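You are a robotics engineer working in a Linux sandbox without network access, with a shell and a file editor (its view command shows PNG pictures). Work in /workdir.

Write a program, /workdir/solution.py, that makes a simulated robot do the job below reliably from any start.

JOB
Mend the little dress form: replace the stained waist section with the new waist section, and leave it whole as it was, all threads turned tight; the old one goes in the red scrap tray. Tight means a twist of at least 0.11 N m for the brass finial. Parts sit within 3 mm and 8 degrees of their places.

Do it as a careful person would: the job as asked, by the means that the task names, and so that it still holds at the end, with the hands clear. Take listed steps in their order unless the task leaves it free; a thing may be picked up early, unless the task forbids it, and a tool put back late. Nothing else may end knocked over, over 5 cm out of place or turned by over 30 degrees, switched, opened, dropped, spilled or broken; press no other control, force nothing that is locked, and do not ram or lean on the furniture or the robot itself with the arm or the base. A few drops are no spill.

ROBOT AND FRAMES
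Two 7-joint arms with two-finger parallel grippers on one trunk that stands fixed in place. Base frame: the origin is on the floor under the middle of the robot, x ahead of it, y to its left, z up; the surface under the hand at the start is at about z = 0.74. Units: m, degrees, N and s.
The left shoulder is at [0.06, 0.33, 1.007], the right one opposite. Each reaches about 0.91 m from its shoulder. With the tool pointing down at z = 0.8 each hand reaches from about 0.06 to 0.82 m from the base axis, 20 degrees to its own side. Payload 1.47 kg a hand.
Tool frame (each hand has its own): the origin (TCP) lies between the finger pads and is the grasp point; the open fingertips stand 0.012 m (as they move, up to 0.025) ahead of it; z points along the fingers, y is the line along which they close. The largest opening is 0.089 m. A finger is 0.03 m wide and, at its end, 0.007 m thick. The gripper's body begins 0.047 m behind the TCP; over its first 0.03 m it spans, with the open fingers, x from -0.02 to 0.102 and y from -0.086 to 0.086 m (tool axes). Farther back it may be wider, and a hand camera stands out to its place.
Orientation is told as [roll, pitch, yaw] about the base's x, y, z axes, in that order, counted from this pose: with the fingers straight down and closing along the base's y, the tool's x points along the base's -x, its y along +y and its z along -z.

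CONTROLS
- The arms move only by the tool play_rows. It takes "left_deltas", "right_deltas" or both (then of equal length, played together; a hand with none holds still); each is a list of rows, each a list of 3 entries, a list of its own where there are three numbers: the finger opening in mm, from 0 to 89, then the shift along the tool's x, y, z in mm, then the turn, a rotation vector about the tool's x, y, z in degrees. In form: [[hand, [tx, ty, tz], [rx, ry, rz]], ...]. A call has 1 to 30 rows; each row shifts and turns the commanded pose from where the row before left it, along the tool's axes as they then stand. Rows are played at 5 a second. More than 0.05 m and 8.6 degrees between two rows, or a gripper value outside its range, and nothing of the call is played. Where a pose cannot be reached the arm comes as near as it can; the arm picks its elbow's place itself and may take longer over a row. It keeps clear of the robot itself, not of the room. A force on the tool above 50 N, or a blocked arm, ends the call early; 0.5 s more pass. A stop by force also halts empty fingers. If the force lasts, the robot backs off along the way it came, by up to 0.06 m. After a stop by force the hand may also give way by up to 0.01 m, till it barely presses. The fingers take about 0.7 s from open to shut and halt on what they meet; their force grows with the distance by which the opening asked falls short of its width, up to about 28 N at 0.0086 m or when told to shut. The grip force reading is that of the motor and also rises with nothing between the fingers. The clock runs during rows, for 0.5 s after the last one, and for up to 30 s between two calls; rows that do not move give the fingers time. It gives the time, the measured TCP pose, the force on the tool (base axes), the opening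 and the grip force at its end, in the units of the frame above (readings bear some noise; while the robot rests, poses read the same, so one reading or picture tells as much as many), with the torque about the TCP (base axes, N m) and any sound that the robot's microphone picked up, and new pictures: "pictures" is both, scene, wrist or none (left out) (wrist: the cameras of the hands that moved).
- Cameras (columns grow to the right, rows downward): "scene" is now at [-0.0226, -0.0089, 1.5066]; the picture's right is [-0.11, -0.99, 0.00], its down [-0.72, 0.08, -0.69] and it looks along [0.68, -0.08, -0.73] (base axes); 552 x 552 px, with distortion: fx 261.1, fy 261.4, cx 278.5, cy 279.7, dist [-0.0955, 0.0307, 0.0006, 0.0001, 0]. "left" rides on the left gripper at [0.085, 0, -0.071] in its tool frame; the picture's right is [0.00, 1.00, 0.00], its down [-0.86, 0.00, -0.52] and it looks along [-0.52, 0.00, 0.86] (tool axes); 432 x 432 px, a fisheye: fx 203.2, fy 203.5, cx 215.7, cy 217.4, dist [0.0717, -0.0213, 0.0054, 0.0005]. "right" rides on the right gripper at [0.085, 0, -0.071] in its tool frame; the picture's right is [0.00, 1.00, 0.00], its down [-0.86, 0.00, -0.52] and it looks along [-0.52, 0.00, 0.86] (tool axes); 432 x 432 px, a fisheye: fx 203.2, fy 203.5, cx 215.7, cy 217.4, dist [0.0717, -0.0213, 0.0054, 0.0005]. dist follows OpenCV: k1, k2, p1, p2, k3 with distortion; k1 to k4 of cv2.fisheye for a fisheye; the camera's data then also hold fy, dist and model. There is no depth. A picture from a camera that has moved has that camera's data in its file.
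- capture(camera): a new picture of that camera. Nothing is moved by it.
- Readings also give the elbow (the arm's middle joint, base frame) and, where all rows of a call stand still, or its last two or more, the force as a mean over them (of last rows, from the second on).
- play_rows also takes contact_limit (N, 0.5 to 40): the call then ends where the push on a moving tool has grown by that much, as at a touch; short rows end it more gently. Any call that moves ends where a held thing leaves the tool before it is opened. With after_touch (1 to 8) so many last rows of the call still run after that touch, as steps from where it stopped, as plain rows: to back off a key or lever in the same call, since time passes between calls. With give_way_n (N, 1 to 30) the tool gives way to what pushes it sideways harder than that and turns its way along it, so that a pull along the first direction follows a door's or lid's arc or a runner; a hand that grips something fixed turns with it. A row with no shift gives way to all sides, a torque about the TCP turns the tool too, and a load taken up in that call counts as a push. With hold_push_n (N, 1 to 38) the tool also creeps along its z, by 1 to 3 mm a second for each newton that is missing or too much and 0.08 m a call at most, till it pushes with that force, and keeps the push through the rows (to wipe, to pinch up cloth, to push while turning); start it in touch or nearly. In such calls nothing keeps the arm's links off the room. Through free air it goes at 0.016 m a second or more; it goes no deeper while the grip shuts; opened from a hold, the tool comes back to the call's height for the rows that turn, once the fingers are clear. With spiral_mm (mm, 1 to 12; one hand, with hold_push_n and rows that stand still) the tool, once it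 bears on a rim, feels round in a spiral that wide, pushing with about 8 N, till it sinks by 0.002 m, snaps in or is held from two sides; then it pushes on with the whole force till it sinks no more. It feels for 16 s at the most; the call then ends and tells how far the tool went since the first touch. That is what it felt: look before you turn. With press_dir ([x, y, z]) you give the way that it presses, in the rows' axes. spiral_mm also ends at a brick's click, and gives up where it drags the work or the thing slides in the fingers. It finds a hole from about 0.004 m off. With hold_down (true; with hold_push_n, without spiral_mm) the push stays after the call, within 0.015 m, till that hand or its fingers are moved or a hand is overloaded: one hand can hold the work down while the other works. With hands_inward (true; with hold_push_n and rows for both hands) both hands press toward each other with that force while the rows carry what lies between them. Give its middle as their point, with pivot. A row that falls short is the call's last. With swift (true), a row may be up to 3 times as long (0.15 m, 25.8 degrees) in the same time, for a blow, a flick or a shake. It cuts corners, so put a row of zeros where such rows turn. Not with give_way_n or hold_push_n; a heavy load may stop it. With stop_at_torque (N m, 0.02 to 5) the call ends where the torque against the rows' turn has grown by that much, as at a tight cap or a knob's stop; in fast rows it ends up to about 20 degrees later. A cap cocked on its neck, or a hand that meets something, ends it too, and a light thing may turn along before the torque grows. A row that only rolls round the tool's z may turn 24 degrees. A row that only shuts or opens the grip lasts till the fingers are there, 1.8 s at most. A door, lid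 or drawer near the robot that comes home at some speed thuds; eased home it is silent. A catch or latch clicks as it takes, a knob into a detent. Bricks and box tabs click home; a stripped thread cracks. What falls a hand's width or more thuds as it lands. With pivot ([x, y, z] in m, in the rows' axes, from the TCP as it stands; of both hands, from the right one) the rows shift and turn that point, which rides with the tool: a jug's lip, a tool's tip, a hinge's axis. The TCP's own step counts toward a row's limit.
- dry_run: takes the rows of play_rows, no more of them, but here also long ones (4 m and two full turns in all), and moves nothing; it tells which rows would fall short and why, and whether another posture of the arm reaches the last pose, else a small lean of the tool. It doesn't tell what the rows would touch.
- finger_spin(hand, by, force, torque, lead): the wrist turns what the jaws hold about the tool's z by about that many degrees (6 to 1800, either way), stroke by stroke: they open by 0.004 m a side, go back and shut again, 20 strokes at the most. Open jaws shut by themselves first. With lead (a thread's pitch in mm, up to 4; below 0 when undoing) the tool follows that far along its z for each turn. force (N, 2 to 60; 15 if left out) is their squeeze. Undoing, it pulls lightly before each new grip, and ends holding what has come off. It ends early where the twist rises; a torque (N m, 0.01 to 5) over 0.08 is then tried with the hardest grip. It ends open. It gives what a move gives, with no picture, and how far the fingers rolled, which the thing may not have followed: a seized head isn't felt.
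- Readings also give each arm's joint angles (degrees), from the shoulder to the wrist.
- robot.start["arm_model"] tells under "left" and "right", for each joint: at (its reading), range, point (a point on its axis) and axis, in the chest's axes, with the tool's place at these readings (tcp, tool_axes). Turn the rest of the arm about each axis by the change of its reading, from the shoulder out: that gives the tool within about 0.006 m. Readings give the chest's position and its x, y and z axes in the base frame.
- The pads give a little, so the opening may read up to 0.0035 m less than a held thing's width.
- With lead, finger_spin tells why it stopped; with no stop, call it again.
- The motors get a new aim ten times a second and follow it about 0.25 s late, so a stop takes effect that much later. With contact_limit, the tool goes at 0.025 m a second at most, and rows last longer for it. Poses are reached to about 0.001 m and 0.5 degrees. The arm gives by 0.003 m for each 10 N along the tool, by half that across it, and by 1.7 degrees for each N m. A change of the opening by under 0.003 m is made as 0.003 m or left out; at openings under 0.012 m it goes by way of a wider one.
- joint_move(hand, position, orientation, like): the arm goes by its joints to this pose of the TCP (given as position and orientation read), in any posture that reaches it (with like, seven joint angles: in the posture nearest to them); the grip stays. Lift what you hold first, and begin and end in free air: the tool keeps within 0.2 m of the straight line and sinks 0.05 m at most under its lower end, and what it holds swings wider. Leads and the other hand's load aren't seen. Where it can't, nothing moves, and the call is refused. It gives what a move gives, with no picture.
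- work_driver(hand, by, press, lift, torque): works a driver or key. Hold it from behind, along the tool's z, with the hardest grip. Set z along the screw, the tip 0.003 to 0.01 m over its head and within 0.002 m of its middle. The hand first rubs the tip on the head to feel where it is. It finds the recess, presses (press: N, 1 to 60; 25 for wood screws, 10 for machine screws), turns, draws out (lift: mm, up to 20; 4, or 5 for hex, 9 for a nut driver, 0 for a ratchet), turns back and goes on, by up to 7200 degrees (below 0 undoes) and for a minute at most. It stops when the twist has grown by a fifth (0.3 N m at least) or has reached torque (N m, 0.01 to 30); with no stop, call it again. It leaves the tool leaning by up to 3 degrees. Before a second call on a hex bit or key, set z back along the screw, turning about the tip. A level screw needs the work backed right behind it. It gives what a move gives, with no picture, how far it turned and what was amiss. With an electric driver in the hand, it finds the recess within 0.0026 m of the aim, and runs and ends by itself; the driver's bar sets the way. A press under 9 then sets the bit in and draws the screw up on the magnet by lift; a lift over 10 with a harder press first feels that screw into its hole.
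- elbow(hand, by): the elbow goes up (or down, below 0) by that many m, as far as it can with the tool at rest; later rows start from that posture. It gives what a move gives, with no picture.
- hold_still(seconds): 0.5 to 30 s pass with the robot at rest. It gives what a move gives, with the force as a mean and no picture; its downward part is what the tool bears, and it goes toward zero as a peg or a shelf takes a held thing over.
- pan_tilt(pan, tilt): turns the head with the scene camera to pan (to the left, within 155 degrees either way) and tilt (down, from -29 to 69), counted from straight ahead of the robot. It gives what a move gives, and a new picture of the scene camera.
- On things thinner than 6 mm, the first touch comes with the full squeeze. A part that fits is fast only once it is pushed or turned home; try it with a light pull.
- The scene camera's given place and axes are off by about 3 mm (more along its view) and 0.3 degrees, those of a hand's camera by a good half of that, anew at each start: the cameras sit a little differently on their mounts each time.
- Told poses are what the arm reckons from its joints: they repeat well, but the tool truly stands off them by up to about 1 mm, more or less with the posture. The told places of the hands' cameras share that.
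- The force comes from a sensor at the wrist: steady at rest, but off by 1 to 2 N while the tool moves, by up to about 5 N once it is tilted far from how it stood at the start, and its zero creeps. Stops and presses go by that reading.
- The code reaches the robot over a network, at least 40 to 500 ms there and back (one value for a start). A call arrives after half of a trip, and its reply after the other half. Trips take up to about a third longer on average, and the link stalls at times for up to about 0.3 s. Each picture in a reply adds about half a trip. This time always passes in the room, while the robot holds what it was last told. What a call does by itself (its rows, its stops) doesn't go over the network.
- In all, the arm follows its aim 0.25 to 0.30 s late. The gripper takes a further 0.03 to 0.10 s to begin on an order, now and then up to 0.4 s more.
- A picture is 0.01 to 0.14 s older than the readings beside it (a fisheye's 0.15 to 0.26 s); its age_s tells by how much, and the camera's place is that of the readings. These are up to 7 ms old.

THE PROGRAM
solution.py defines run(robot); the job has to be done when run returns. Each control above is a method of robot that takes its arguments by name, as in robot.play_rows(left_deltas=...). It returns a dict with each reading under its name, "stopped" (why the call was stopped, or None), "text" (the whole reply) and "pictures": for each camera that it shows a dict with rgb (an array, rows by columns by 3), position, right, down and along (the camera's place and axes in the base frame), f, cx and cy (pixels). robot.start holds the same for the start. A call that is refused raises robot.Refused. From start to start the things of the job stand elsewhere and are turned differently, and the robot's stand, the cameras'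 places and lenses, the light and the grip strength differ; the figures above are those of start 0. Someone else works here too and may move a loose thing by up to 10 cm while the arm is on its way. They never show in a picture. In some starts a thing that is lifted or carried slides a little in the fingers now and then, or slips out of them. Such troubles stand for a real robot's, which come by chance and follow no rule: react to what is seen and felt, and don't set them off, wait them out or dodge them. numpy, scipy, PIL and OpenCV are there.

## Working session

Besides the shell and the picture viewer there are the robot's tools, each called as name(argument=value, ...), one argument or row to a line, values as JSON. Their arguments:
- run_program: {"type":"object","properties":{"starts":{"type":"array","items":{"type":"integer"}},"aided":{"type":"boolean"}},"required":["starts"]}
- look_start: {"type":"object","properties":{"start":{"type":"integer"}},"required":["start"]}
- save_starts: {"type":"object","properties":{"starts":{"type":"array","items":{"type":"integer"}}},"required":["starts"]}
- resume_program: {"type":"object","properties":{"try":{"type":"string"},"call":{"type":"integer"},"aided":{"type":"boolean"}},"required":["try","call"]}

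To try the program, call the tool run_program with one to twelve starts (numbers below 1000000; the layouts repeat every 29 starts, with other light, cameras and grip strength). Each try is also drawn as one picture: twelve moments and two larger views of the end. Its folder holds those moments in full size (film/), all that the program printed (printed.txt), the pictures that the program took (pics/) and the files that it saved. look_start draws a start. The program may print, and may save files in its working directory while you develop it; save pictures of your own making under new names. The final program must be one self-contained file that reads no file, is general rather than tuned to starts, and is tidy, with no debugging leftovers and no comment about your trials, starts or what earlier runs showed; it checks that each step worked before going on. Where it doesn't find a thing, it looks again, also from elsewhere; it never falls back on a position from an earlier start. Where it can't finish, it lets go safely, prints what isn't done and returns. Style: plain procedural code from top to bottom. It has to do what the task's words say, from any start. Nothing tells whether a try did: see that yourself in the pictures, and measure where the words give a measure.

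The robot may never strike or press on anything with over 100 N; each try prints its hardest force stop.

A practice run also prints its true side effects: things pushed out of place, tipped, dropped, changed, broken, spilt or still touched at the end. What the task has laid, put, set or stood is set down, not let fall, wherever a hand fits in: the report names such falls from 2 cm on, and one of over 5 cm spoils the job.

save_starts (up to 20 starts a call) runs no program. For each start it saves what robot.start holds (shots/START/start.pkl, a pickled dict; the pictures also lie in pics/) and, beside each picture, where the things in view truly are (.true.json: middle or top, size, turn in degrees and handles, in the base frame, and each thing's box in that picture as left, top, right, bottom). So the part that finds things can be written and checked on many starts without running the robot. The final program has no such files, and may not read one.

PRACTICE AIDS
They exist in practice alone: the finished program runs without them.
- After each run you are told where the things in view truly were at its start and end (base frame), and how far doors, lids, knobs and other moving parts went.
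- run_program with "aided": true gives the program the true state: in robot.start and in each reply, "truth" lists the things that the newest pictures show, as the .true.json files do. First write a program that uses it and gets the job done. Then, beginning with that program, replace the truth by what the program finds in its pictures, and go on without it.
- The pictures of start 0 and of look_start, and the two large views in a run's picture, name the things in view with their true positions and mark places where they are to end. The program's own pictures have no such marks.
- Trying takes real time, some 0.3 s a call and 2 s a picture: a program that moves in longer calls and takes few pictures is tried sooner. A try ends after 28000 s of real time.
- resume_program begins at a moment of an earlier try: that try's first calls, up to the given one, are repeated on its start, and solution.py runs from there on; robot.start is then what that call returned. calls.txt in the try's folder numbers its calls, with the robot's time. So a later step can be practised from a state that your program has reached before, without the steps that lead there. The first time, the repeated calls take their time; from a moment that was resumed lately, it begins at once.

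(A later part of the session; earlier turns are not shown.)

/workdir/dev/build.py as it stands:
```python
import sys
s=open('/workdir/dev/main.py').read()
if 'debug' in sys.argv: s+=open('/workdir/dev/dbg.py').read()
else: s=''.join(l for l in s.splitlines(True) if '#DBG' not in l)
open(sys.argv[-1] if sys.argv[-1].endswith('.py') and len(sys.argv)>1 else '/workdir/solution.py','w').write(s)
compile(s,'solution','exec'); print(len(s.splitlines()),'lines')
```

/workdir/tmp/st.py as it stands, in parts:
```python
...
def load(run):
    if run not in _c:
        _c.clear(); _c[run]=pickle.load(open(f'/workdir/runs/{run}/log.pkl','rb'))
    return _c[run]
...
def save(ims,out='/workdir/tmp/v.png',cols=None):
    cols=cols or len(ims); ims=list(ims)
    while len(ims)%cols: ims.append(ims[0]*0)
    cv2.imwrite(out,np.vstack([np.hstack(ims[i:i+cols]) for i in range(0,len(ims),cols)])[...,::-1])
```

```bash
cd /workdir && python3 - <<'EOF'
import pickle,glob
for d in sorted(glob.glob('runs/074_*')):
    L=pickle.load(open(d+'/log.pkl','rb'))['log']
    print(d)
    last=None
    for e in L:
        t=e['truth']
        n=t.get('neck block'); f=t.get('dress form foot'); b=t.get('brass finial')
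        if n and f and b:
            cur=(n['yaw'],f['yaw'],b['yaw'])
            if last is None or cur[0]!=last[0] :
                print('  t=%.0f'%e['now']['t'],'neck',n['yaw'],n['centre'],'form',f['yaw'],'finial',b['yaw'],b['centre'][2])
            last=cur
EOF
for d in runs/074*; do echo == $d; grep -E 'tighten|screw |centre|SLIP|RECOVER' $d/log.txt | cut -c1-230 | tail -9; done
```

```text
runs/074_start3001
  t=0 neck -69.0 [0.602, 0.111, 0.959] form -68.0 finial -68.0 0.986
  t=152 neck -68.0 [0.602, 0.111, 0.959] form -68.0 finial -38.0 0.992
  t=206 neck -89.0 [0.371, -0.314, 0.75] form -68.0 finial -61.0 0.757
  t=631 neck -67.0 [0.457, 0.198, 0.999] form -68.0 finial -61.0 0.757
  t=645 neck -68.0 [0.601, 0.115, 0.959] form -68.0 finial -61.0 0.757
runs/074_start3015
  t=0 neck -98.0 [0.576, 0.02, 0.959] form -98.0 finial -98.0 0.986
  t=146 neck -97.0 [0.576, 0.021, 0.959] form -97.0 finial -67.0 0.992
  t=186 neck -96.0 [0.453, -0.069, 0.998] form -97.0 finial -58.0 0.757
  t=196 neck -88.0 [0.37, 0.386, 0.75] form -97.0 finial -58.0 0.757
  t=573 neck -94.0 [0.455, -0.069, 0.999] form -97.0 finial -58.0 0.757
  t=622 neck -95.0 [0.576, 0.021, 0.959] form -97.0 finial -59.0 0.992
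  t=772 neck -99.0 [0.576, 0.02, 0.959] form -99.0 finial -86.0 0.986
runs/074_start3025
  t=0 neck -74.0 [0.654, 0.174, 0.959] form -74.0 finial -74.0 0.986
  t=205 neck -90.0 [0.37, -0.315, 0.75] form -74.0 finial -54.0 0.757
  t=631 neck -73.0 [0.517, 0.263, 0.999] form -73.0 finial -54.0 0.757
== runs/074_start3001
730 screw 2.7 True l[0.6003 0.1144 0.9992] -142/0 F[-0.5, -0.3, 0.7] M[0.02, 0.07, 0.01] g27.4 | [0.601, 0.115, 0.992] -40.0 form [0.601, 0.115] -68.0
739 screw 2.0 True l[0.6005 0.1146 0.9987] -142/-0 F[0.5, -0.6, 1.4] M[0.05, 0.01, -0.02] g28.1 | [0.601, 0.115, 0.992] -40.0 form [0.601, 0.115] -68.0
752 screw 1.3 True l[0.5998 0.114  0.9971] -142/0 F[-2.9, -0.4, 5.0] M[0.06, 0.14, 0.02] g27.0 | [0.601, 0.115, 0.992] -40.0 form [0.601, 0.115] -68.0
765 screw 0.7 True l[0.6003 0.1143 0.9974] -142/0 F[-2.8, -0.6, 4.7] M[0.12, 0.09, 0.02] g27.7 | [0.601, 0.115, 0.992] -40.0 form [0.601, 0.115] -68.0
780 screw 0.0 True l[0.6006 0.1145 0.9963] -142/0 F[-2.1, 0.2, 5.7] M[0.12, 0.21, 0.02] g28.1 | [0.601, 0.115, 0.992] -40.0 form [0.601, 0.115] -68.0
794 screw -0.7 True l[0.6008 0.1147 0.9969] -142/-0 F[-1.0, 0.3, 4.5] M[0.1, 0.03, 0.06] g27.0 | [0.601, 0.115, 0.992] -40.0 form [0.601, 0.115] -68.0
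803 screw -0.7 False l[0.6007 0.1151 0.997 ] 92/0 F[-0.2, 0.2, 0.8] M[0.08, 0.01, -0.09] g27.4 | [0.601, 0.115, 0.992] -40.0 form [0.601, 0.115] -68.0
818 tighten [0.03 0.14 0.19 0.28] l[0.6008 0.1143 0.998 ] 0/0 F[0.0, 0.1, 5.1] M[-0.07, 0.02, 0.28] g27.7
835 centre [ 0.6006  0.1144  0.0011 -0.0004] | err [-0.4 -0.6  1.8] true yaw -63.0 tilt 0
== runs/074_start3015
682 screw 3.0 True l[0.576  0.0199 1.0002] -151/0 F[2.9, 0.8, 1.9] M[0.07, -0.02, 0.03] g27.6 | [0.576, 0.021, 0.992] -59.0 form [0.576, 0.021] -97.0
692 screw 2.4 True l[0.5764 0.0206 0.9995] -151/0 F[2.1, 1.2, 0.3] M[0.1, -0.11, 0.0] g27.6 | [0.576, 0.021, 0.992] -59.0 form [0.576, 0.021] -97.0
703 screw 1.7 True l[0.5764 0.02   0.9986] -151/-0 F[1.4, 2.1, 3.8] M[-0.15, -0.08, 0.02] g28.1 | [0.576, 0.021, 0.992] -59.0 form [0.576, 0.021] -97.0
717 screw 1.0 True l[0.5758 0.0207 0.9979] -151/-0 F[2.9, -0.8, 4.1] M[0.11, 0.11, 0.01] g27.6 | [0.576, 0.021, 0.992] -59.0 form [0.576, 0.021] -97.0
730 screw 0.4 True l[0.5758 0.0198 0.9968] -151/-0 F[1.1, 1.1, 4.7] M[-0.05, 0.0, 0.03] g27.6 | [0.576, 0.021, 0.992] -59.0 form [0.576, 0.021] -97.0
744 screw -0.3 True l[0.5755 0.0196 0.997 ] -151/-0 F[1.0, -1.1, 4.0] M[-0.14, -0.04, 0.1] g27.6 | [0.576, 0.021, 0.992] -59.0 form [0.576, 0.021] -97.0
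752 screw -0.3 False l[0.5761 0.0201 0.9978] 81/0 F[0.1, 0.3, 1.0] M[-0.05, -0.01, -0.05] g27.6 | [0.576, 0.021, 0.992] -59.0 form [0.576, 0.021] -97.0
768 tighten [-0.04  0.13  0.16  0.23  0.17] l[0.5751 0.0202 0.9979] -14/0 F[0.6, -1.7, 4.7] M[0.03, 0.07, 0.19] g27.3
783 centre [0.576  0.0199 0.0022 0.0001] | err [ 0.  -0.1  3.2] true yaw -86.0 tilt 0
== runs/074_start3025
733 screw 3.6 True l[0.6517 0.1763 1.0008] -135/0 F[0.3, -0.4, 0.0] M[-0.07, 0.08, 0.01] g27.6 | [0.652, 0.177, 0.992] -37.0 form [0.652, 0.177] -73.0
741 screw 3.0 True l[0.652  0.1768 1.0003] -135/-0 F[0.2, 1.1, 2.2] M[-0.12, -0.03, -0.01] g27.9 | [0.652, 0.177, 0.992] -37.0 form [0.652, 0.177] -73.0
752 screw 2.3 True l[0.6518 0.1769 0.9996] -135/0 F[1.9, -2.0, 2.2] M[-0.01, 0.09, -0.01] g27.6 | [0.652, 0.177, 0.992] -37.0 form [0.652, 0.177] -73.0
766 screw 1.6 True l[0.6524 0.1769 0.9994] -135/0 F[-1.2, 2.0, 5.4] M[0.01, 0.2, 0.03] g27.6 | [0.652, 0.177, 0.992] -37.0 form [0.652, 0.177] -73.0
781 screw 1.0 True l[0.6522 0.1767 0.9978] -135/-0 F[-2.4, 2.2, 5.5] M[-0.01, 0.19, 0.04] g27.9 | [0.652, 0.177, 0.992] -37.0 form [0.652, 0.177] -73.0
796 screw 0.3 True l[0.6523 0.177  0.997 ] -135/0 F[-1.2, 0.9, 5.2] M[-0.05, 0.12, 0.04] g27.2 | [0.652, 0.177, 0.992] -37.0 form [0.652, 0.177] -73.0
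805 screw 0.3 False l[0.6519 0.1775 0.9972] 98/0 F[1.0, 0.8, 0.4] M[-0.06, 0.04, -0.06] g27.2 | [0.652, 0.177, 0.992] -37.0 form [0.652, 0.177] -73.0
819 tighten [0.02 0.13 0.17 0.2  0.28] l[0.6521 0.1766 0.9982] 2/0 F[1.0, -0.1, 4.2] M[-0.05, 0.07, 0.3] g27.6
835 centre [0.652  0.1769 0.0021 0.0001] | err [ 0.  -0.1  0.8] true yaw -64.0 tilt 0
```

```bash
cd /workdir && python3 dev/build.py && grep -c -E 'DBG|say\(|record\(|truth|open\(|pickle' solution.py; awk 'length>120' solution.py | wc -l; python3 -m pyflakes solution.py 2>&1 | head; cp solution.py tmp/final_075.py; md5sum solution.py; grep -n '#' solution.py | grep -v -e '# -----'
```

```text
1446 lines
0
0
python3.13: No module named pyflakes
864d4d027b94542812ef0180d1759066  solution.py
18:# Heights in m.
30:# Shapes in mm. The body: height, half length, depth to the front, depth to the back.
39:# Colours after white balance: warmth, greenness and how far each may stray.
44:# How freely a fit may shift (m) and turn (rad) a shape, about the base's axes.
59:TIGHT = 0.14    # N m, the least twist that is accepted for the finial
60:FIRM = 0.25     # N m, the twist at which tightening ends at the latest
63:READING = {}    # the robot's newest readings
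64:GRIP = {}       # hand: the opening asked for, mm
65:LENS = {}       # hand: white balance and mounting error of its camera
66:HELD = {}       # hand: name of the part it carries, and that part's pose in the tool's axes
67:PLACE = {}      # name: pose of a part that is off the form, as last seen
68:FORM = {}       # the form's pose, the parts on it and what is known of its post
69:BENCH = {}      # trays, free surface, the row and the hands' tasks
351:    found, least = [], 0.22 if name == 'finial' else 0.35    # glints hide much of the brass's colour
```

run_program(
  starts=[4001,4002,4003,4004,4005,4006,4007,4008,4009,4010,4011,4012],
  aided=false,
)

```text
start 4001: the program ran to its end; ended at 914 s after 516 calls; force stops 0; side effects: none; picture: runs/075_start4001/film.png
truly, at the start (base frame, m): dress form foot middle [0.576, 0.021, 0.86], turned -98.0 degrees; seat section middle [0.578, 0.02, 0.806], turned -98.0 degrees; hip section middle [0.578, 0.02, 0.828], turned -98.0 degrees; new waist section middle [0.602, 0.199, 0.755], turned -101.0 degrees; rib section middle [0.573, 0.021, 0.872], turned -98.0 degrees; bust section middle [0.571, 0.021, 0.894], turned -98.0 degrees; chest section middle [0.572, 0.021, 0.916], turned -98.0 degrees; shoulder section middle [0.576, 0.02, 0.938], turned -98.0 degrees; neck block middle [0.576, 0.021, 0.959], turned -98.0 degrees; brass finial middle [0.576, 0.021, 0.986], turned -98.0 degrees; stained waist section middle [0.576, 0.021, 0.85], turned -98.0 degrees; red scrap tray top [0.541, -0.151, 0.744], turned -87.0 degrees
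truly, at the end (base frame, m): dress form foot middle [0.574, 0.02, 0.86], turned -98.0 degrees; seat section middle [0.576, 0.02, 0.806], turned -98.0 degrees; hip section middle [0.576, 0.02, 0.828], turned -98.0 degrees; new waist section middle [0.574, 0.021, 0.85], turned -98.0 degrees; rib section middle [0.571, 0.02, 0.872], turned -97.0 degrees; bust section middle [0.569, 0.021, 0.894], turned -98.0 degrees; chest section middle [0.57, 0.021, 0.916], turned -98.0 degrees; shoulder section middle [0.574, 0.02, 0.938], turned -98.0 degrees; neck block middle [0.573, 0.02, 0.959], turned -96.0 degrees; brass finial middle [0.574, 0.02, 0.986], turned -111.0 degrees; stained waist section middle [0.533, -0.151, 0.755], turned -139.0 degrees; red scrap tray top [0.542, -0.15, 0.744], turned -87.0 degrees
The dress form is mended; its finial bore a twist of 0.27 N m.

start 4002: the program ran to its end; ended at 989 s after 582 calls; force stops 0; side effects: none; picture: runs/075_start4002/film.png
truly, at the start (base frame, m): dress form foot middle [0.585, 0.008, 0.86], turned -95.0 degrees; seat section middle [0.588, 0.008, 0.806], turned -95.0 degrees; hip section middle [0.588, 0.008, 0.828], turned -95.0 degrees; new waist section middle [0.553, 0.171, 0.755], turned -96.0 degrees; rib section middle [0.583, 0.008, 0.872], turned -95.0 degrees; bust section middle [0.581, 0.008, 0.894], turned -95.0 degrees; chest section middle [0.582, 0.008, 0.916], turned -95.0 degrees; shoulder section middle [0.586, 0.008, 0.938], turned -95.0 degrees; neck block middle [0.586, 0.008, 0.959], turned -95.0 degrees; brass finial middle [0.585, 0.008, 0.986], turned -95.0 degrees; stained waist section middle [0.586, 0.008, 0.85], turned -95.0 degrees; red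 scrap tray top [0.483, -0.154, 0.744], turned -91.0 degrees
truly, at the end (base frame, m): dress form foot middle [0.585, 0.007, 0.86], turned -94.0 degrees; seat section middle [0.587, 0.008, 0.806], turned -93.0 degrees; hip section middle [0.587, 0.007, 0.828], turned -93.0 degrees; new waist section middle [0.585, 0.008, 0.85], turned -94.0 degrees; rib section middle [0.582, 0.008, 0.872], turned -94.0 degrees; bust section middle [0.58, 0.008, 0.894], turned -93.0 degrees; chest section middle [0.581, 0.008, 0.916], turned -92.0 degrees; shoulder section middle [0.586, 0.007, 0.938], turned -94.0 degrees; neck block middle [0.585, 0.008, 0.959], turned -85.0 degrees; brass finial middle [0.585, 0.007, 0.986], turned -88.0 degrees; stained waist section middle [0.476, -0.155, 0.755], turned -94.0 degrees; red scrap tray top [0.483, -0.154, 0.744], turned -91.0 degrees
The dress form is mended; its finial bore a twist of 0.28 N m.

start 4003: the program ran to its end; ended at 907 s after 515 calls; force stops 0; side effects: none; picture: runs/075_start4003/film.png
truly, at the start (base frame, m): dress form foot middle [0.559, 0.029, 0.86], turned -111.0 degrees; seat section middle [0.562, 0.028, 0.806], turned -111.0 degrees; hip section middle [0.562, 0.028, 0.828], turned -111.0 degrees; new waist section middle [0.575, 0.193, 0.755], turned -89.0 degrees; rib section middle [0.557, 0.03, 0.872], turned -111.0 degrees; bust section middle [0.555, 0.031, 0.894], turned -111.0 degrees; chest section middle [0.556, 0.03, 0.916], turned -111.0 degrees; shoulder section middle [0.56, 0.029, 0.938], turned -111.0 degrees; neck block middle [0.559, 0.029, 0.959], turned -111.0 degrees; brass finial middle [0.559, 0.029, 0.986], turned -111.0 degrees; stained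 waist section middle [0.56, 0.029, 0.85], turned -111.0 degrees; red scrap tray top [0.482, -0.175, 0.744], turned -105.0 degrees; red scrap tray middle [0.482, -0.175, 0.752], turned -105.0 degrees; green spares tray middle [0.575, 0.193, 0.746], turned -89.0 degrees
truly, at the end (base frame, m): dress form foot middle [0.559, 0.029, 0.86], turned -110.0 degrees; seat section middle [0.561, 0.028, 0.806], turned -111.0 degrees; hip section middle [0.561, 0.029, 0.828], turned -111.0 degrees; new waist section middle [0.559, 0.029, 0.85], turned -110.0 degrees; rib section middle [0.556, 0.03, 0.872], turned -110.0 degrees; bust section middle [0.555, 0.031, 0.894], turned -111.0 degrees; chest section middle [0.556, 0.03, 0.916], turned -111.0 degrees; shoulder section middle [0.56, 0.029, 0.938], turned -110.0 degrees; neck block middle [0.559, 0.03, 0.959], turned -109.0 degrees; brass finial middle [0.559, 0.029, 0.986], turned -93.0 degrees; stained waist section middle [0.481, -0.177, 0.755], turned -109.0 degrees; red scrap tray top [0.482, -0.175, 0.744], turned -105.0 degrees
The dress form is mended; its finial bore a twist of 0.19 N m.

start 4004: the program ran to its end; ended at 854 s after 512 calls; force stops 0; side effects: none; picture: runs/075_start4004/film.png
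truly, at the start (base frame, m): dress form foot middle [0.471, -0.019, 0.86], turned -79.0 degrees; seat section middle [0.473, -0.019, 0.806], turned -79.0 degrees; hip section middle [0.473, -0.019, 0.828], turned -79.0 degrees; new waist section middle [0.562, 0.165, 0.755], turned -91.0 degrees; rib section middle [0.468, -0.02, 0.872], turned -79.0 degrees; bust section middle [0.466, -0.02, 0.894], turned -79.0 degrees; chest section middle [0.467, -0.02, 0.916], turned -79.0 degrees; shoulder section middle [0.471, -0.019, 0.938], turned -79.0 degrees; neck block middle [0.471, -0.019, 0.959], turned -79.0 degrees; brass finial middle [0.471, -0.019, 0.986], turned -79.0 degrees; stained waist section middle [0.471, -0.019, 0.85], turned -79.0 degrees; red scrap tray top [0.523, -0.198, 0.744], turned -104.0 degrees; red scrap tray middle [0.523, -0.198, 0.752], turned -104.0 degrees
truly, at the end (base frame, m): dress form foot middle [0.471, -0.019, 0.86], turned -79.0 degrees; seat section middle [0.474, -0.019, 0.806], turned -79.0 degrees; hip section middle [0.473, -0.019, 0.828], turned -79.0 degrees; new waist section middle [0.471, -0.019, 0.85], turned -79.0 degrees; rib section middle [0.469, -0.02, 0.872], turned -80.0 degrees; bust section middle [0.467, -0.02, 0.894], turned -81.0 degrees; chest section middle [0.468, -0.02, 0.916], turned -80.0 degrees; shoulder section middle [0.472, -0.02, 0.938], turned -81.0 degrees; neck block middle [0.471, -0.019, 0.959], turned -94.0 degrees; brass finial middle [0.471, -0.019, 0.986], turned -82.0 degrees; stained waist section middle [0.524, -0.196, 0.755], turned -15.0 degrees; red scrap tray top [0.523, -0.198, 0.744], turned -104.0 degrees
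The dress form is mended; its finial bore a twist of 0.25 N m.

start 4005: the program ran to its end; ended at 818 s after 481 calls; force stops 0; side effects: none; picture: runs/075_start4005/film.png
truly, at the start (base frame, m): dress form foot middle [0.5, 0.088, 0.86], turned -73.0 degrees; seat section middle [0.502, 0.089, 0.806], turned -73.0 degrees; hip section middle [0.502, 0.089, 0.828], turned -73.0 degrees; new waist section middle [0.623, 0.264, 0.755], turned -86.0 degrees; rib section middle [0.497, 0.087, 0.872], turned -73.0 degrees; bust section middle [0.495, 0.087, 0.894], turned -73.0 degrees; chest section middle [0.497, 0.087, 0.916], turned -73.0 degrees; shoulder section middle [0.501, 0.088, 0.938], turned -73.0 degrees; neck block middle [0.5, 0.088, 0.959], turned -73.0 degrees; brass finial middle [0.5, 0.088, 0.986], turned -73.0 degrees; stained waist section middle [0.5, 0.088, 0.85], turned -73.0 degrees; red scrap tray top [0.524, -0.093, 0.744], turned -106.0 degrees; red scrap tray middle [0.524, -0.093, 0.752], turned -106.0 degrees
truly, at the end (base frame, m): dress form foot middle [0.5, 0.088, 0.86], turned -73.0 degrees; seat section middle [0.502, 0.089, 0.806], turned -73.0 degrees; hip section middle [0.502, 0.089, 0.828], turned -73.0 degrees; new waist section middle [0.347, 0.181, 0.751], turned -90.0 degrees; rib section middle [0.347, 0.085, 0.751], turned -90.0 degrees; bust section middle [0.346, -0.015, 0.751], turned -90.0 degrees; chest section middle [0.347, -0.12, 0.751], turned -90.0 degrees; shoulder section middle [0.347, -0.231, 0.751], turned -90.0 degrees; neck block middle [0.346, -0.316, 0.75], turned -91.0 degrees; brass finial middle [0.347, -0.385, 0.757], turned -65.0 degrees; stained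 waist section middle [0.523, -0.093, 0.755], turned -30.0 degrees; red scrap tray top [0.524, -0.094, 0.744], turned -106.0 degrees
Not finished: the new waist is not to be found. On the post: nothing.

start 4006: the program ran to its end; ended at 870 s after 499 calls; force stops 0; side effects: none; picture: runs/075_start4006/film.png
truly, at the start (base frame, m): dress form foot middle [0.618, 0.129, 0.86], turned -100.0 degrees; seat section middle [0.62, 0.128, 0.806], turned -100.0 degrees; hip section middle [0.62, 0.128, 0.828], turned -100.0 degrees; new waist section middle [0.567, 0.309, 0.755], turned -89.0 degrees; rib section middle [0.615, 0.129, 0.872], turned -100.0 degrees; bust section middle [0.613, 0.129, 0.894], turned -100.0 degrees; chest section middle [0.614, 0.129, 0.916], turned -100.0 degrees; shoulder section middle [0.618, 0.128, 0.938], turned -100.0 degrees; neck block middle [0.618, 0.129, 0.959], turned -100.0 degrees; brass finial middle [0.618, 0.129, 0.986], turned -100.0 degrees; stained waist section middle [0.618, 0.129, 0.85], turned -100.0 degrees; red scrap tray top [0.56, -0.048, 0.744], turned -79.0 degrees; red scrap tray middle [0.56, -0.048, 0.752], turned -79.0 degrees
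truly, at the end (base frame, m): dress form foot middle [0.618, 0.129, 0.86], turned -99.0 degrees; seat section middle [0.62, 0.129, 0.806], turned -99.0 degrees; hip section middle [0.62, 0.129, 0.828], turned -99.0 degrees; new waist section middle [0.618, 0.128, 0.85], turned -100.0 degrees; rib section middle [0.616, 0.129, 0.872], turned -99.0 degrees; bust section middle [0.614, 0.129, 0.894], turned -98.0 degrees; chest section middle [0.615, 0.129, 0.916], turned -97.0 degrees; shoulder section middle [0.619, 0.129, 0.938], turned -97.0 degrees; neck block middle [0.618, 0.129, 0.959], turned -98.0 degrees; brass finial middle [0.618, 0.129, 0.986], turned -88.0 degrees; stained waist section middle [0.555, -0.049, 0.755], turned -109.0 degrees; red scrap tray top [0.56, -0.048, 0.744], turned -79.0 degrees
The dress form is mended; its finial bore a twist of 0.27 N m.

start 4007: the program ran to its end; ended at 882 s after 514 calls; force stops 0; side effects: none; picture: runs/075_start4007/film.png
truly, at the start (base frame, m): dress form foot middle [0.519, 0.14, 0.86], turned -101.0 degrees; seat section middle [0.522, 0.139, 0.806], turned -101.0 degrees; hip section middle [0.522, 0.139, 0.828], turned -101.0 degrees; new waist section middle [0.582, 0.3, 0.755], turned -91.0 degrees; rib section middle [0.517, 0.14, 0.872], turned -101.0 degrees; bust section middle [0.515, 0.141, 0.894], turned -101.0 degrees; chest section middle [0.516, 0.14, 0.916], turned -101.0 degrees; shoulder section middle [0.52, 0.14, 0.938], turned -101.0 degrees; neck block middle [0.52, 0.14, 0.959], turned -101.0 degrees; brass finial middle [0.519, 0.14, 0.986], turned -101.0 degrees; stained waist section middle [0.52, 0.14, 0.85], turned -101.0 degrees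; red scrap tray top [0.618, -0.043, 0.744], turned -76.0 degrees
truly, at the end (base frame, m): dress form foot middle [0.52, 0.14, 0.86], turned -101.0 degrees; seat section middle [0.522, 0.14, 0.806], turned -101.0 degrees; hip section middle [0.522, 0.14, 0.828], turned -101.0 degrees; new waist section middle [0.52, 0.14, 0.85], turned -101.0 degrees; rib section middle [0.518, 0.141, 0.872], turned -101.0 degrees; bust section middle [0.516, 0.141, 0.894], turned -101.0 degrees; chest section middle [0.516, 0.141, 0.916], turned -101.0 degrees; shoulder section middle [0.521, 0.14, 0.938], turned -101.0 degrees; neck block middle [0.52, 0.14, 0.959], turned -98.0 degrees; brass finial middle [0.52, 0.14, 0.986], turned -90.0 degrees; stained waist section middle [0.617, -0.047, 0.755], turned -109.0 degrees; red scrap tray top [0.619, -0.043, 0.744], turned -76.0 degrees
The dress form is mended; its finial bore a twist of 0.31 N m.

start 4008: the program ran to its end; ended at 977 s after 501 calls; force stops 0; side effects: none; picture: runs/075_start4008/film.png
truly, at the start (base frame, m): dress form foot middle [0.634, 0.175, 0.86], turned -132.0 degrees; seat section middle [0.635, 0.173, 0.806], turned -132.0 degrees; hip section middle [0.635, 0.173, 0.828], turned -132.0 degrees; new waist section middle [0.545, 0.349, 0.755], turned -87.0 degrees; rib section middle [0.631, 0.177, 0.872], turned -132.0 degrees; bust section middle [0.63, 0.178, 0.894], turned -132.0 degrees; chest section middle [0.631, 0.177, 0.916], turned -132.0 degrees; shoulder section middle [0.634, 0.174, 0.938], turned -132.0 degrees; neck block middle [0.634, 0.175, 0.959], turned -132.0 degrees; brass finial middle [0.634, 0.175, 0.986], turned -132.0 degrees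; stained waist section middle [0.634, 0.175, 0.85], turned -132.0 degrees; red scrap tray top [0.572, -0.007, 0.744], turned -86.0 degrees
truly, at the end (base frame, m): dress form foot middle [0.633, 0.176, 0.86], turned -132.0 degrees; seat section middle [0.635, 0.174, 0.806], turned -132.0 degrees; hip section middle [0.635, 0.174, 0.828], turned -131.0 degrees; new waist section middle [0.633, 0.175, 0.85], turned -131.0 degrees; rib section middle [0.631, 0.177, 0.872], turned -131.0 degrees; bust section middle [0.629, 0.178, 0.894], turned -131.0 degrees; chest section middle [0.63, 0.178, 0.916], turned -131.0 degrees; shoulder section middle [0.633, 0.175, 0.938], turned -133.0 degrees; neck block middle [0.634, 0.175, 0.959], turned -133.0 degrees; brass finial middle [0.633, 0.176, 0.986], turned -119.0 degrees; stained waist section middle [0.565, -0.008, 0.755], turned -109.0 degrees; red scrap tray top [0.572, -0.006, 0.744], turned -86.0 degrees
The dress form is mended; its finial bore a twist of 0.22 N m.

start 4009: the program ran to its end; ended at 816 s after 495 calls; force stops 0; side effects: none; picture: runs/075_start4009/film.png
truly, at the start (base frame, m): dress form foot middle [0.664, 0.09, 0.86], turned -104.0 degrees; seat section middle [0.666, 0.09, 0.806], turned -104.0 degrees; hip section middle [0.666, 0.09, 0.828], turned -104.0 degrees; new waist section middle [0.53, 0.263, 0.755], turned -84.0 degrees; rib section middle [0.661, 0.091, 0.872], turned -105.0 degrees; bust section middle [0.659, 0.091, 0.894], turned -105.0 degrees; chest section middle [0.66, 0.091, 0.916], turned -105.0 degrees; shoulder section middle [0.664, 0.09, 0.938], turned -105.0 degrees; neck block middle [0.664, 0.09, 0.959], turned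 -105.0 degrees; brass finial middle [0.664, 0.09, 0.986], turned -104.0 degrees; stained waist section middle [0.664, 0.09, 0.85], turned -105.0 degrees; red scrap tray top [0.572, -0.099, 0.744], turned -75.0 degrees; green spares tray middle [0.53, 0.263, 0.746], turned -84.0 degrees
truly, at the end (base frame, m): dress form foot middle [0.664, 0.09, 0.86], turned -103.0 degrees; seat section middle [0.666, 0.09, 0.806], turned -102.0 degrees; hip section middle [0.666, 0.09, 0.828], turned -102.0 degrees; new waist section middle [0.664, 0.09, 0.85], turned -102.0 degrees; rib section middle [0.662, 0.091, 0.872], turned -102.0 degrees; bust section middle [0.66, 0.091, 0.894], turned -103.0 degrees; chest section middle [0.66, 0.091, 0.916], turned -102.0 degrees; shoulder section middle [0.665, 0.09, 0.938], turned -102.0 degrees; neck block middle [0.665, 0.09, 0.959], turned -95.0 degrees; brass finial middle [0.664, 0.09, 0.986], turned -110.0 degrees; stained waist section middle [0.569, -0.1, 0.755], turned -109.0 degrees; red scrap tray top [0.572, -0.098, 0.744], turned -75.0 degrees
The dress form is mended; its finial bore a twist of 0.29 N m.

start 4010: the program ran to its end; ended at 980 s after 489 calls; force stops 0; side effects: none; picture: runs/075_start4010/film.png
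truly, at the start (base frame, m): dress form foot middle [0.513, 0.011, 0.86], turned -75.0 degrees; seat section middle [0.515, 0.011, 0.806], turned -75.0 degrees; hip section middle [0.515, 0.011, 0.828], turned -75.0 degrees; new waist section middle [0.574, 0.205, 0.755], turned -102.0 degrees; rib section middle [0.511, 0.01, 0.872], turned -75.0 degrees; bust section middle [0.509, 0.009, 0.894], turned -75.0 degrees; chest section middle [0.51, 0.01, 0.916], turned -75.0 degrees; shoulder section middle [0.514, 0.011, 0.938], turned -75.0 degrees; neck block middle [0.513, 0.011, 0.959], turned -75.0 degrees; brass finial middle [0.513, 0.011, 0.986], turned -75.0 degrees; stained waist section middle [0.513, 0.011, 0.85], turned -75.0 degrees; red scrap tray top [0.501, -0.17, 0.744], turned -94.0 degrees; red scrap tray middle [0.501, -0.17, 0.752], turned -94.0 degrees
truly, at the end (base frame, m): dress form foot middle [0.513, 0.011, 0.86], turned -74.0 degrees; seat section middle [0.516, 0.011, 0.806], turned -74.0 degrees; hip section middle [0.516, 0.011, 0.828], turned -74.0 degrees; new waist section middle [0.513, 0.011, 0.85], turned -75.0 degrees; rib section middle [0.51, 0.01, 0.872], turned -74.0 degrees; bust section middle [0.509, 0.009, 0.894], turned -74.0 degrees; chest section middle [0.509, 0.01, 0.916], turned -73.0 degrees; shoulder section middle [0.513, 0.011, 0.938], turned -73.0 degrees; neck block middle [0.513, 0.011, 0.959], turned -65.0 degrees; brass finial middle [0.513, 0.011, 0.986], turned -73.0 degrees; stained waist section middle [0.505, -0.17, 0.755], turned -30.0 degrees; red scrap tray top [0.501, -0.17, 0.744], turned -94.0 degrees
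The dress form is mended; its finial bore a twist of 0.30 N m.

start 4011: the program ran to its end; ended at 954 s after 495 calls; force stops 0; side effects: none; picture: runs/075_start4011/film.png
truly, at the start (base frame, m): dress form foot middle [0.654, 0.174, 0.86], turned -74.0 degrees; seat section middle [0.656, 0.175, 0.806], turned -74.0 degrees; hip section middle [0.656, 0.175, 0.828], turned -74.0 degrees; new waist section middle [0.65, 0.346, 0.755], turned -100.0 degrees; rib section middle [0.651, 0.173, 0.872], turned -74.0 degrees; bust section middle [0.649, 0.173, 0.894], turned -74.0 degrees; chest section middle [0.65, 0.173, 0.916], turned -74.0 degrees; shoulder section middle [0.654, 0.174, 0.938], turned -74.0 degrees; neck block middle [0.654, 0.174, 0.959], turned -74.0 degrees; brass finial middle [0.654, 0.174, 0.986], turned -74.0 degrees; stained waist section middle [0.654, 0.174, 0.85], turned -74.0 degrees; red scrap tray top [0.648, 0.003, 0.744], turned -93.0 degrees
truly, at the end (base frame, m): dress form foot middle [0.653, 0.174, 0.86], turned -73.0 degrees; seat section middle [0.655, 0.175, 0.806], turned -74.0 degrees; hip section middle [0.655, 0.175, 0.828], turned -74.0 degrees; new waist section middle [0.653, 0.175, 0.85], turned -74.0 degrees; rib section middle [0.65, 0.174, 0.872], turned -74.0 degrees; bust section middle [0.649, 0.173, 0.894], turned -72.0 degrees; chest section middle [0.65, 0.173, 0.916], turned -73.0 degrees; shoulder section middle [0.654, 0.175, 0.938], turned -73.0 degrees; neck block middle [0.654, 0.175, 0.959], turned -74.0 degrees; brass finial middle [0.653, 0.174, 0.986], turned -62.0 degrees; stained waist section middle [0.646, 0.002, 0.755], turned -30.0 degrees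; red scrap tray top [0.649, 0.003, 0.744], turned -93.0 degrees
The dress form is mended; its finial bore a twist of 0.25 N m.

start 4012: the program ran to its end; ended at 976 s after 540 calls; force stops 0; side effects: none; picture: runs/075_start4012/film.png
truly, at the start (base frame, m): dress form foot middle [0.584, 0.136, 0.86], turned -94.0 degrees; seat section middle [0.587, 0.135, 0.806], turned -94.0 degrees; hip section middle [0.586, 0.135, 0.828], turned -94.0 degrees; new waist section middle [0.633, 0.311, 0.755], turned -100.0 degrees; rib section middle [0.581, 0.136, 0.872], turned -94.0 degrees; bust section middle [0.579, 0.136, 0.894], turned -94.0 degrees; chest section middle [0.581, 0.136, 0.916], turned -94.0 degrees; shoulder section middle [0.585, 0.135, 0.938], turned -94.0 degrees; neck block middle [0.584, 0.135, 0.959], turned -94.0 degrees; brass finial middle [0.584, 0.136, 0.986], turned -94.0 degrees; stained waist section middle [0.584, 0.136, 0.85], turned -94.0 degrees; red scrap tray top [0.623, -0.056, 0.744], turned -88.0 degrees
truly, at the end (base frame, m): dress form foot middle [0.584, 0.136, 0.86], turned -93.0 degrees; seat section middle [0.587, 0.136, 0.806], turned -95.0 degrees; hip section middle [0.587, 0.136, 0.828], turned -95.0 degrees; new waist section middle [0.585, 0.136, 0.85], turned -93.0 degrees; rib section middle [0.582, 0.136, 0.872], turned -93.0 degrees; bust section middle [0.58, 0.136, 0.894], turned -93.0 degrees; chest section middle [0.581, 0.136, 0.916], turned -93.0 degrees; shoulder section middle [0.585, 0.136, 0.938], turned -93.0 degrees; neck block middle [0.585, 0.136, 0.959], turned -93.0 degrees; brass finial middle [0.584, 0.136, 0.986], turned -89.0 degrees; stained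 waist section middle [0.617, -0.064, 0.755], turned -94.0 degrees; red scrap tray top [0.624, -0.056, 0.744], turned -88.0 degrees
The dress form is mended; its finial bore a twist of 0.29 N m.
```

View /workdir/runs/075_start4005/film.png

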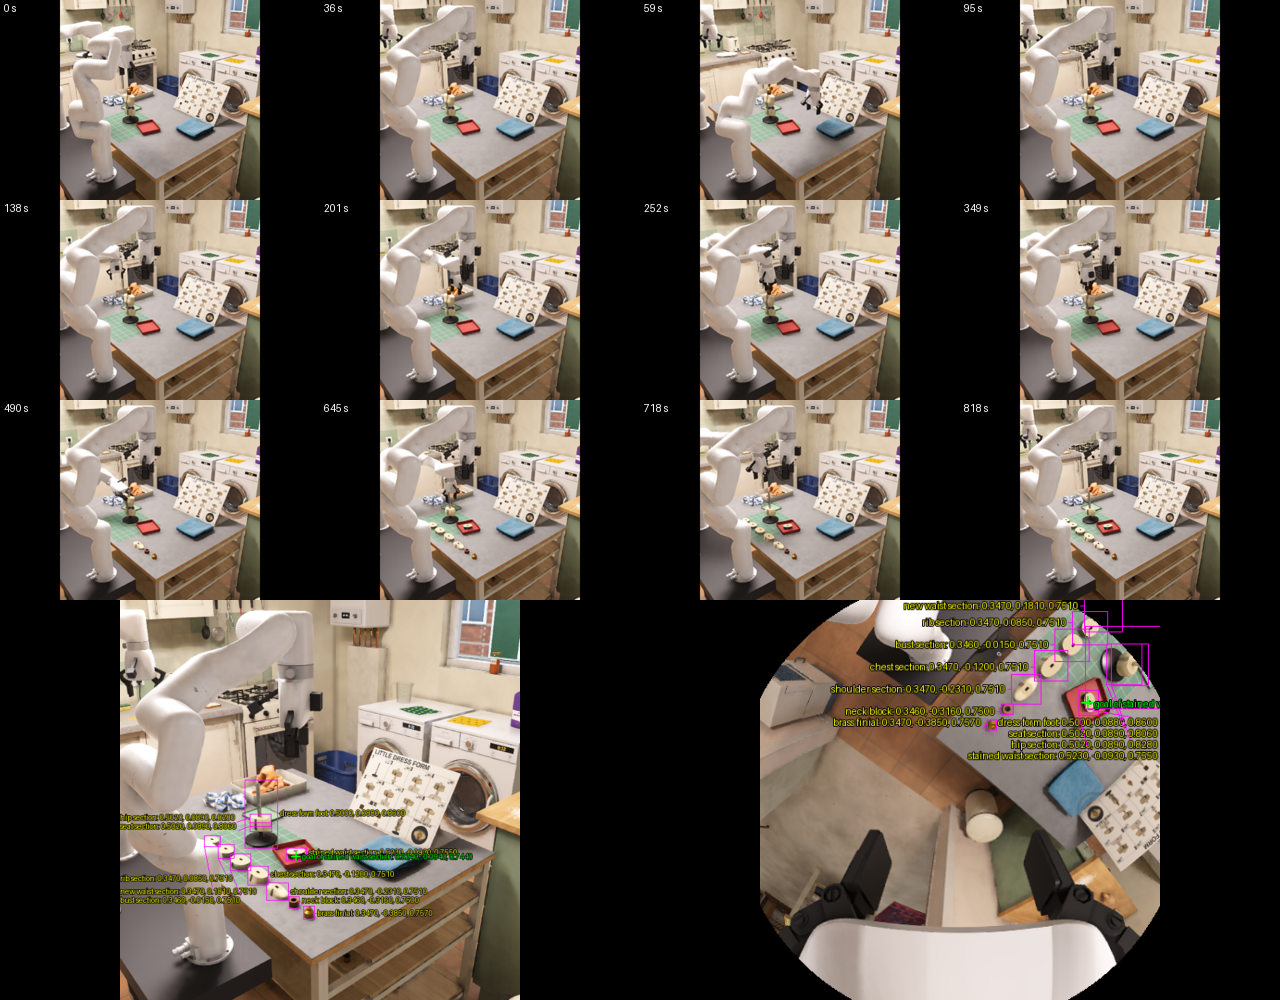

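```bash
cd /workdir && python3 - <<'EOF'
import glob,json
for f in sorted(glob.glob('runs/075_start4005/pics/*.json')):
    v=json.load(open(f)); print(f.split('/')[-1],[round(x,3) for x in v['position']],[round(x,2) for x in v['along']])
EOF
cat dev/res.py; cat dev/res2.py; head -c 1500 runs/075_start4005/calls.txt
```

```text
000_left.json [0.26, 0.186, 1.235] [0.52, 0.0, -0.86]
000_right.json [0.297, -0.085, 1.227] [0.52, 0.0, -0.86]
000_scene.json [-0.35, -1.28, 1.574] [0.59, 0.7, -0.39]
006_left.json [0.371, 0.021, 1.12] [0.33, 0.4, -0.86]
009_left.json [0.372, 0.02, 1.12] [0.33, 0.4, -0.86]
014_left.json [0.463, 0.275, 0.941] [0.51, -0.0, -0.86]
017_left.json [0.336, 0.285, 1.159] [0.51, 0.09, -0.85]
071_right.json [0.586, -0.19, 0.94] [0.51, -0.0, -0.86]
077_left.json [0.337, 0.035, 1.161] [0.51, 0.09, -0.86]
157_right.json [0.336, -0.185, 1.161] [0.51, -0.09, -0.86]
165_left.json [0.704, 0.638, 0.941] [0.16, -0.49, -0.86]
170_left.json [0.403, 0.132, 1.135] [0.71, 0.13, -0.69]
208_right.json [0.304, -0.04, 1.187] [0.19, -0.03, -0.98]
215_left.json [0.765, 0.266, 0.94] [-0.52, -0.01, -0.86]
220_left.json [0.571, 0.044, 1.121] [-0.45, 0.26, -0.86]
224_left.json [0.578, 0.044, 1.074] [-0.45, 0.26, -0.86]
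226_left.json [0.431, 0.042, 1.073] [0.45, 0.27, -0.85]
229_left.json [0.503, 0.171, 1.074] [0.0, -0.51, -0.86]
305_left.json [0.485, 0.144, 1.154] [0.13, -0.46, -0.88]
309_left.json [0.49, 0.114, 1.111] [0.16, -0.45, -0.88]
317_left.json [0.349, 0.198, 1.124] [0.17, -0.45, -0.88]
325_left.json [0.347, -0.358, 0.935] [-0.0, -0.48, -0.88]
328_left.json [0.479, 0.144, 1.152] [0.16, -0.46, -0.87]
331_left.json [0.49, 0.114, 1.084] [0.15, -0.45, -0.88]
337_left.json [0.352, 0.2, 1.125] [0.15, -0.46, -0.88]
344_left.json [0.346, -0.287, 0.935] [-0.0, -0.48, -0.88]
348_left.json [0.486, 0.142, 1.155] [0.12, -0.47, -0.88]
351_left.json [0.49, 0.114, 1.062] [0.16, -0.45, -0.88]
359_left.json [0.351, 0.198, 1.124] [0.15, -0.46, -0.88]
367_left.json [0.346, -0.201, 0.936] [-0.0, -0.48, -0.88]
370_left.json [0.488, 0.142, 1.154] [0.11, -0.47, -0.88]
373_left.json [0.486, 0.113, 1.041] [0.15, -0.46, -0.88]
380_left.json [0.352, 0.201, 1.124] [0.15, -0.46, -0.88]
387_left.json [0.347, -0.092, 0.935] [-0.0, -0.48, -0.88]
391_left.json [0.482, 0.146, 1.153] [0.14, -0.46, -0.88]
394_left.json [0.487, 0.114, 1.019] [0.13, -0.45, -0.88]
402_left.json [0.354, 0.201, 1.125] [0.14, -0.46, -0.88]
410_left.json [0.348, 0.014, 0.935] [-0.01, -0.48, -0.88]
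413_left.json [0.482, 0.143, 1.154] [0.13, -0.46, -0.88]
416_left.json [0.489, 0.115, 0.998] [0.13, -0.47, -0.88]
423_left.json [0.356, 0.201, 1.125] [0.13, -0.46, -0.88]
430_left.json [0.347, 0.114, 0.936] [-0.01, -0.48, -0.88]
433_left.json [0.483, 0.145, 1.154] [0.13, -0.46, -0.88]
436_left.json [0.491, 0.115, 0.975] [0.14, -0.46, -0.88]
445_left.json [0.354, 0.2, 1.125] [0.14, -0.46, -0.88]
446_left.json [0.354, 0.2, 1.125] [0.14, -0.46, -0.88]
453_left.json [0.496, -0.08, 0.939] [0.42, -0.23, -0.88]
457_left.json [0.634, 0.179, 0.901] [-0.04, 0.52, -0.86]
460_left.json [0.63, 0.178, 0.9] [-0.04, 0.52, -0.86]
462_left.json [0.629, 0.177, 0.84] [-0.04, 0.52, -0.85]
471_left.json [0.348, 0.095, 0.896] [-0.01, 0.52, -0.86]
474_left.json [0.201, 0.18, 0.941] [0.52, -0.0, -0.85]
480_left.json [0.337, 0.286, 1.159] [0.5, 0.09, -0.86]
483_left.json [0.199, 0.18, 0.94] [0.52, 0.01, -0.85]
487_left.json [0.422, 0.834, 0.942] [0.08, -0.51, -0.86]
492_left.json [0.336, 0.036, 1.161] [0.51, 0.09, -0.85]
496_left.json [0.389, 0.842, 0.941] [0.01, -0.52, -0.86]
499_left.json [0.817, 0.351, 0.94] [-0.29, 0.43, -0.85]
504_right.json [0.337, -0.185, 1.16] [0.51, -0.09, -0.86]
510_left.json [0.821, 0.278, 0.941] [-0.39, 0.35, -0.85]
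513_left.json [0.401, 0.132, 1.136] [0.71, 0.13, -0.69]
518_right.json [0.305, -0.04, 1.184] [0.19, -0.03, -0.98]
523_left.json [0.198, 0.177, 0.942] [0.51, 0.0, -0.86]
529_right.json [0.367, 0.111, 0.941] [-0.11, -0.5, -0.86]
"""python3 dev/res.py script.py RUN:T [RUN:T ...]  -> solution.py that restores the program state at that moment (chosen by robot.start t) and runs script's go(robot)"""
import sys,pickle,base64,zlib
states={}
for a in sys.argv[2:]:
    run,t=a.split(':'); D=pickle.load(open(f'/workdir/runs/{run}/log.pkl','rb'))
    i=min(range(len(D['log'])),key=lambda i:abs(D['log'][i]['now']['t']-float(t))); e=D['log'][i]
    calls=[l.split() for l in open(f'/workdir/runs/{run}/calls.txt') if l[0].isdigit()]
    c=min(calls,key=lambda l:abs(float(l[1])-e['now']['t']))
    states[e['now']['t']]=dict({k:e[k] for k in('lens','held','place','form','truth')},bench=D['bench'],grip=e.get('grip'),first={'left_joint angles':[65.7,-22.1,-25.0,108.3,-9.1,91.8,-137.8],'right_joint angles':[62.0,-24.6,-22.8,113.1,-9.3,89.8,-138.9]})
    print(run,'t',e['now']['t'],'call',c)
s=open('/workdir/dev/main.py').read()+open('/workdir/dev/dbg.py').read()+open(sys.argv[1]).read()
s+='''
import base64,zlib
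def run(robot):
    st=pickle.loads(zlib.decompress(base64.b64decode(%r)))
    e=st[min(st,key=lambda t:abs(t-robot.start['t']))]
    READING.update(robot.start)
    for d,k in((LENS,'lens'),(HELD,'held'),(PLACE,'place'),(FORM,'form'),(BENCH,'bench'),(_TRUTH,'truth')): d.update(e[k])
    GRIP.update(e['grip'] or {h:(max(SHAPE[HELD[h][0]]['width']-16,13) if h in HELD else gap(h)) for h in SIDE})
    BENCH['knocks']=0; robot.start.update(e['first'])
    try: go(robot)
    except Exception: say('CRASH',traceback.format_exc()); print(traceback.format_exc()[-400:])
    close_log()
'''%base64.b64encode(zlib.compress(pickle.dumps(states)))
open('/workdir/solution.py','w').write(s)
"""python3 dev/res2.py script.py RUN  -> solution.py with the survey of RUN's start pictures restored; runs script's go(robot)"""
import sys,pickle,base64,zlib,json,os,types,numpy as np
from PIL import Image
os.system('cd /workdir; python3 dev/build.py debug dev/sol.py >/dev/null')
sys.path.insert(0,'/workdir/dev'); import sol as S
S.say=lambda *a,**k: None
d=f'/workdir/runs/{sys.argv[2]}/pics/'
pics={h:dict(json.load(open(d+f'000_{h}.json')),rgb=np.array(Image.open(d+f'000_{h}.png').convert('RGB'))) for h in('left','right')}
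S.survey(types.SimpleNamespace(start={'pictures':pics}))
state=dict(lens=S.LENS,form=S.FORM,bench=S.BENCH,first={'left_joint angles':[65.7,-22.1,-25.0,108.3,-9.1,91.8,-137.8],'right_joint angles':[62.0,-24.6,-22.8,113.1,-9.3,89.8,-138.9]})
s=open('/workdir/dev/main.py').read()+open('/workdir/dev/dbg.py').read()+open(sys.argv[1]).read()
s+='''
import base64,zlib
def run(robot):
    e=pickle.loads(zlib.decompress(base64.b64decode(%r)))
    READING.update(robot.start)
    for d,k in((LENS,'lens'),(FORM,'form'),(BENCH,'bench')): d.update(e[k])
    GRIP.update({h:gap(h) for h in SIDE}); robot.start.update(e['first'])
    try: go(robot)
    except Exception: say('CRASH',traceback.format_exc()); print(traceback.format_exc()[-400:])
    close_log()
'''%base64.b64encode(zlib.compress(pickle.dumps(state)))
open('/workdir/solution.py','w').write(s)
1 0.8 s dry_run
2 4.1 s play_rows
3 4.6 s dry_run
4 7.2 s play_rows
5 8.5 s play_rows
6 9.8 s dry_run
7 11.1 s play_rows
8 12.4 s play_rows
9 13.7 s dry_run
10 17.6 s play_rows
11 18.9 s play_rows
12 19.8 s dry_run
13 22.3 s play_rows
14 23.6 s play_rows
15 27.4 s dry_run
16 27.9 s dry_run
17 30.4 s play_rows
18 31.0 s dry_run
19 31.5 s dry_run
20 32.0 s dry_run
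21 32.5 s dry_run
22 33.2 s dry_run
23 33.8 s dry_run
24 34.3 s dry_run
25 34.9 s dry_run
26 35.4 s dry_run
27 36.1 s dry_run
28 36.6 s dry_run
29 37.2 s dry_run
30 37.8 s dry_run
31 38.4 s dry_run
32 38.9 s dry_run
33 39.5 s dry_run
34 40.1 s dry_run
35 40.8 s dry_run
36 41.3 s dry_run
37 42.0 s dry_run
38 42.4 s dry_run
39 43.0 s dry_run
40 43.5 s dry_run
41 44.1 s dry_run
42 44.7 s dry_run
43 45.2 s dry_run
44 45.7 s dry_run
45 46.3 s dry_run
46 46.8 s dry_run
47 47.4 s dry_run
48 47.9 s dry_run
49 48.5 s dry_run
50 49.0 s dry_run
51 49.6 s dry_run
52 50.2 s dry_run
53 50.8 s dry_run
54 51.4 s dry_run
55 52.0 s dry_run
56 52.5 s dry_run
57 53.1 s dry_run
58 53.7 s dry_run
59 54.4 s dry_run
60 59.4 s play_rows
61 61.6 s play_rows
62 62.5 s dry_run
63 66.8 s play_rows
64 67.3 s dry_run
65 71.6 s play_rows
66 73.6 s play_rows
67 78.2 s dry_run
68 78.8 s dry_run
69 83.1 s play_rows
70 83.7 s dry_run
71 84.2 s dry_run
72 84.8 s dry_run
73 85.3 s dry_run
74 85.9 s dry_run
75 86.5 s dry_run
76 87.0 s dry_run
77 87.6 s dry_run
78 88.2 s dry_run
79 88.7 s dry_run
80 89.2 s dry_run
81 89.8 s dry_run
82 90.4 s dry_run
83 90.9
```

```bash
cd /workdir && python3 - <<'EOF'
from PIL import Image
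d='runs/075_start4005/pics/'
fs=['000_left','000_right','014_left','215_left','457_left','471_left','474_left','483_left']
M=Image.new('RGB',(432*4,432*2))
for i,f in enumerate(fs): M.paste(Image.open(d+f+'.png').convert('RGB'),(432*(i%4),432*(i//4)))
M.save('tmp/m4005.png')
EOF
cat tmp/st.py
```

```text
"""offline state restore"""
import sys,pickle,numpy as np,cv2
sys.path.insert(0,'/workdir/dev')
import sol as S
S.say=lambda *a,**k: print(' '.join(str(x) for x in a).replace('np.float64','').replace('array',''))
_c={}
def load(run):
    if run not in _c:
        _c.clear(); _c[run]=pickle.load(open(f'/workdir/runs/{run}/log.pkl','rb'))
    return _c[run]
def restore(run,t,pic=False):
    D=load(run); L=[e for e in D['log'] if (e['pics'] or not pic)]
    e=min(L,key=lambda e:abs(e['now']['t']-t))
    for d,v in((S.READING,e['now']),(S.LENS,e['lens']),(S.HELD,e['held']),(S.PLACE,e['place']),(S.FORM,e['form']),(S.BENCH,D['bench']),(S._TRUTH,e['truth'])):
        d.clear(); d.update(v)
    S.GRIP.update(left=89.,right=89.)
    if pic: return e,S.view_of(e['pics'][e['hand']],e['hand'])
    return e
def draw(im,view,shape,pose,col,z=1):
    line=S.outline(view,shape['rings']@pose[1].T+pose[0],100)[0]
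    for p in line: cv2.circle(im,(int((p[0]+.5)*z),int((p[1]+.5)*z)),1,col,-1)
def big(e,z=2): return cv2.resize(e['pics'][e['hand']]['rgb'],None,fx=z,fy=z,interpolation=cv2.INTER_CUBIC)
def save(ims,out='/workdir/tmp/v.png',cols=None):
    cols=cols or len(ims); ims=list(ims)
    while len(ims)%cols: ims.append(ims[0]*0)
    cv2.imwrite(out,np.vstack([np.hstack(ims[i:i+cols]) for i in range(0,len(ims),cols)])[...,::-1])
```

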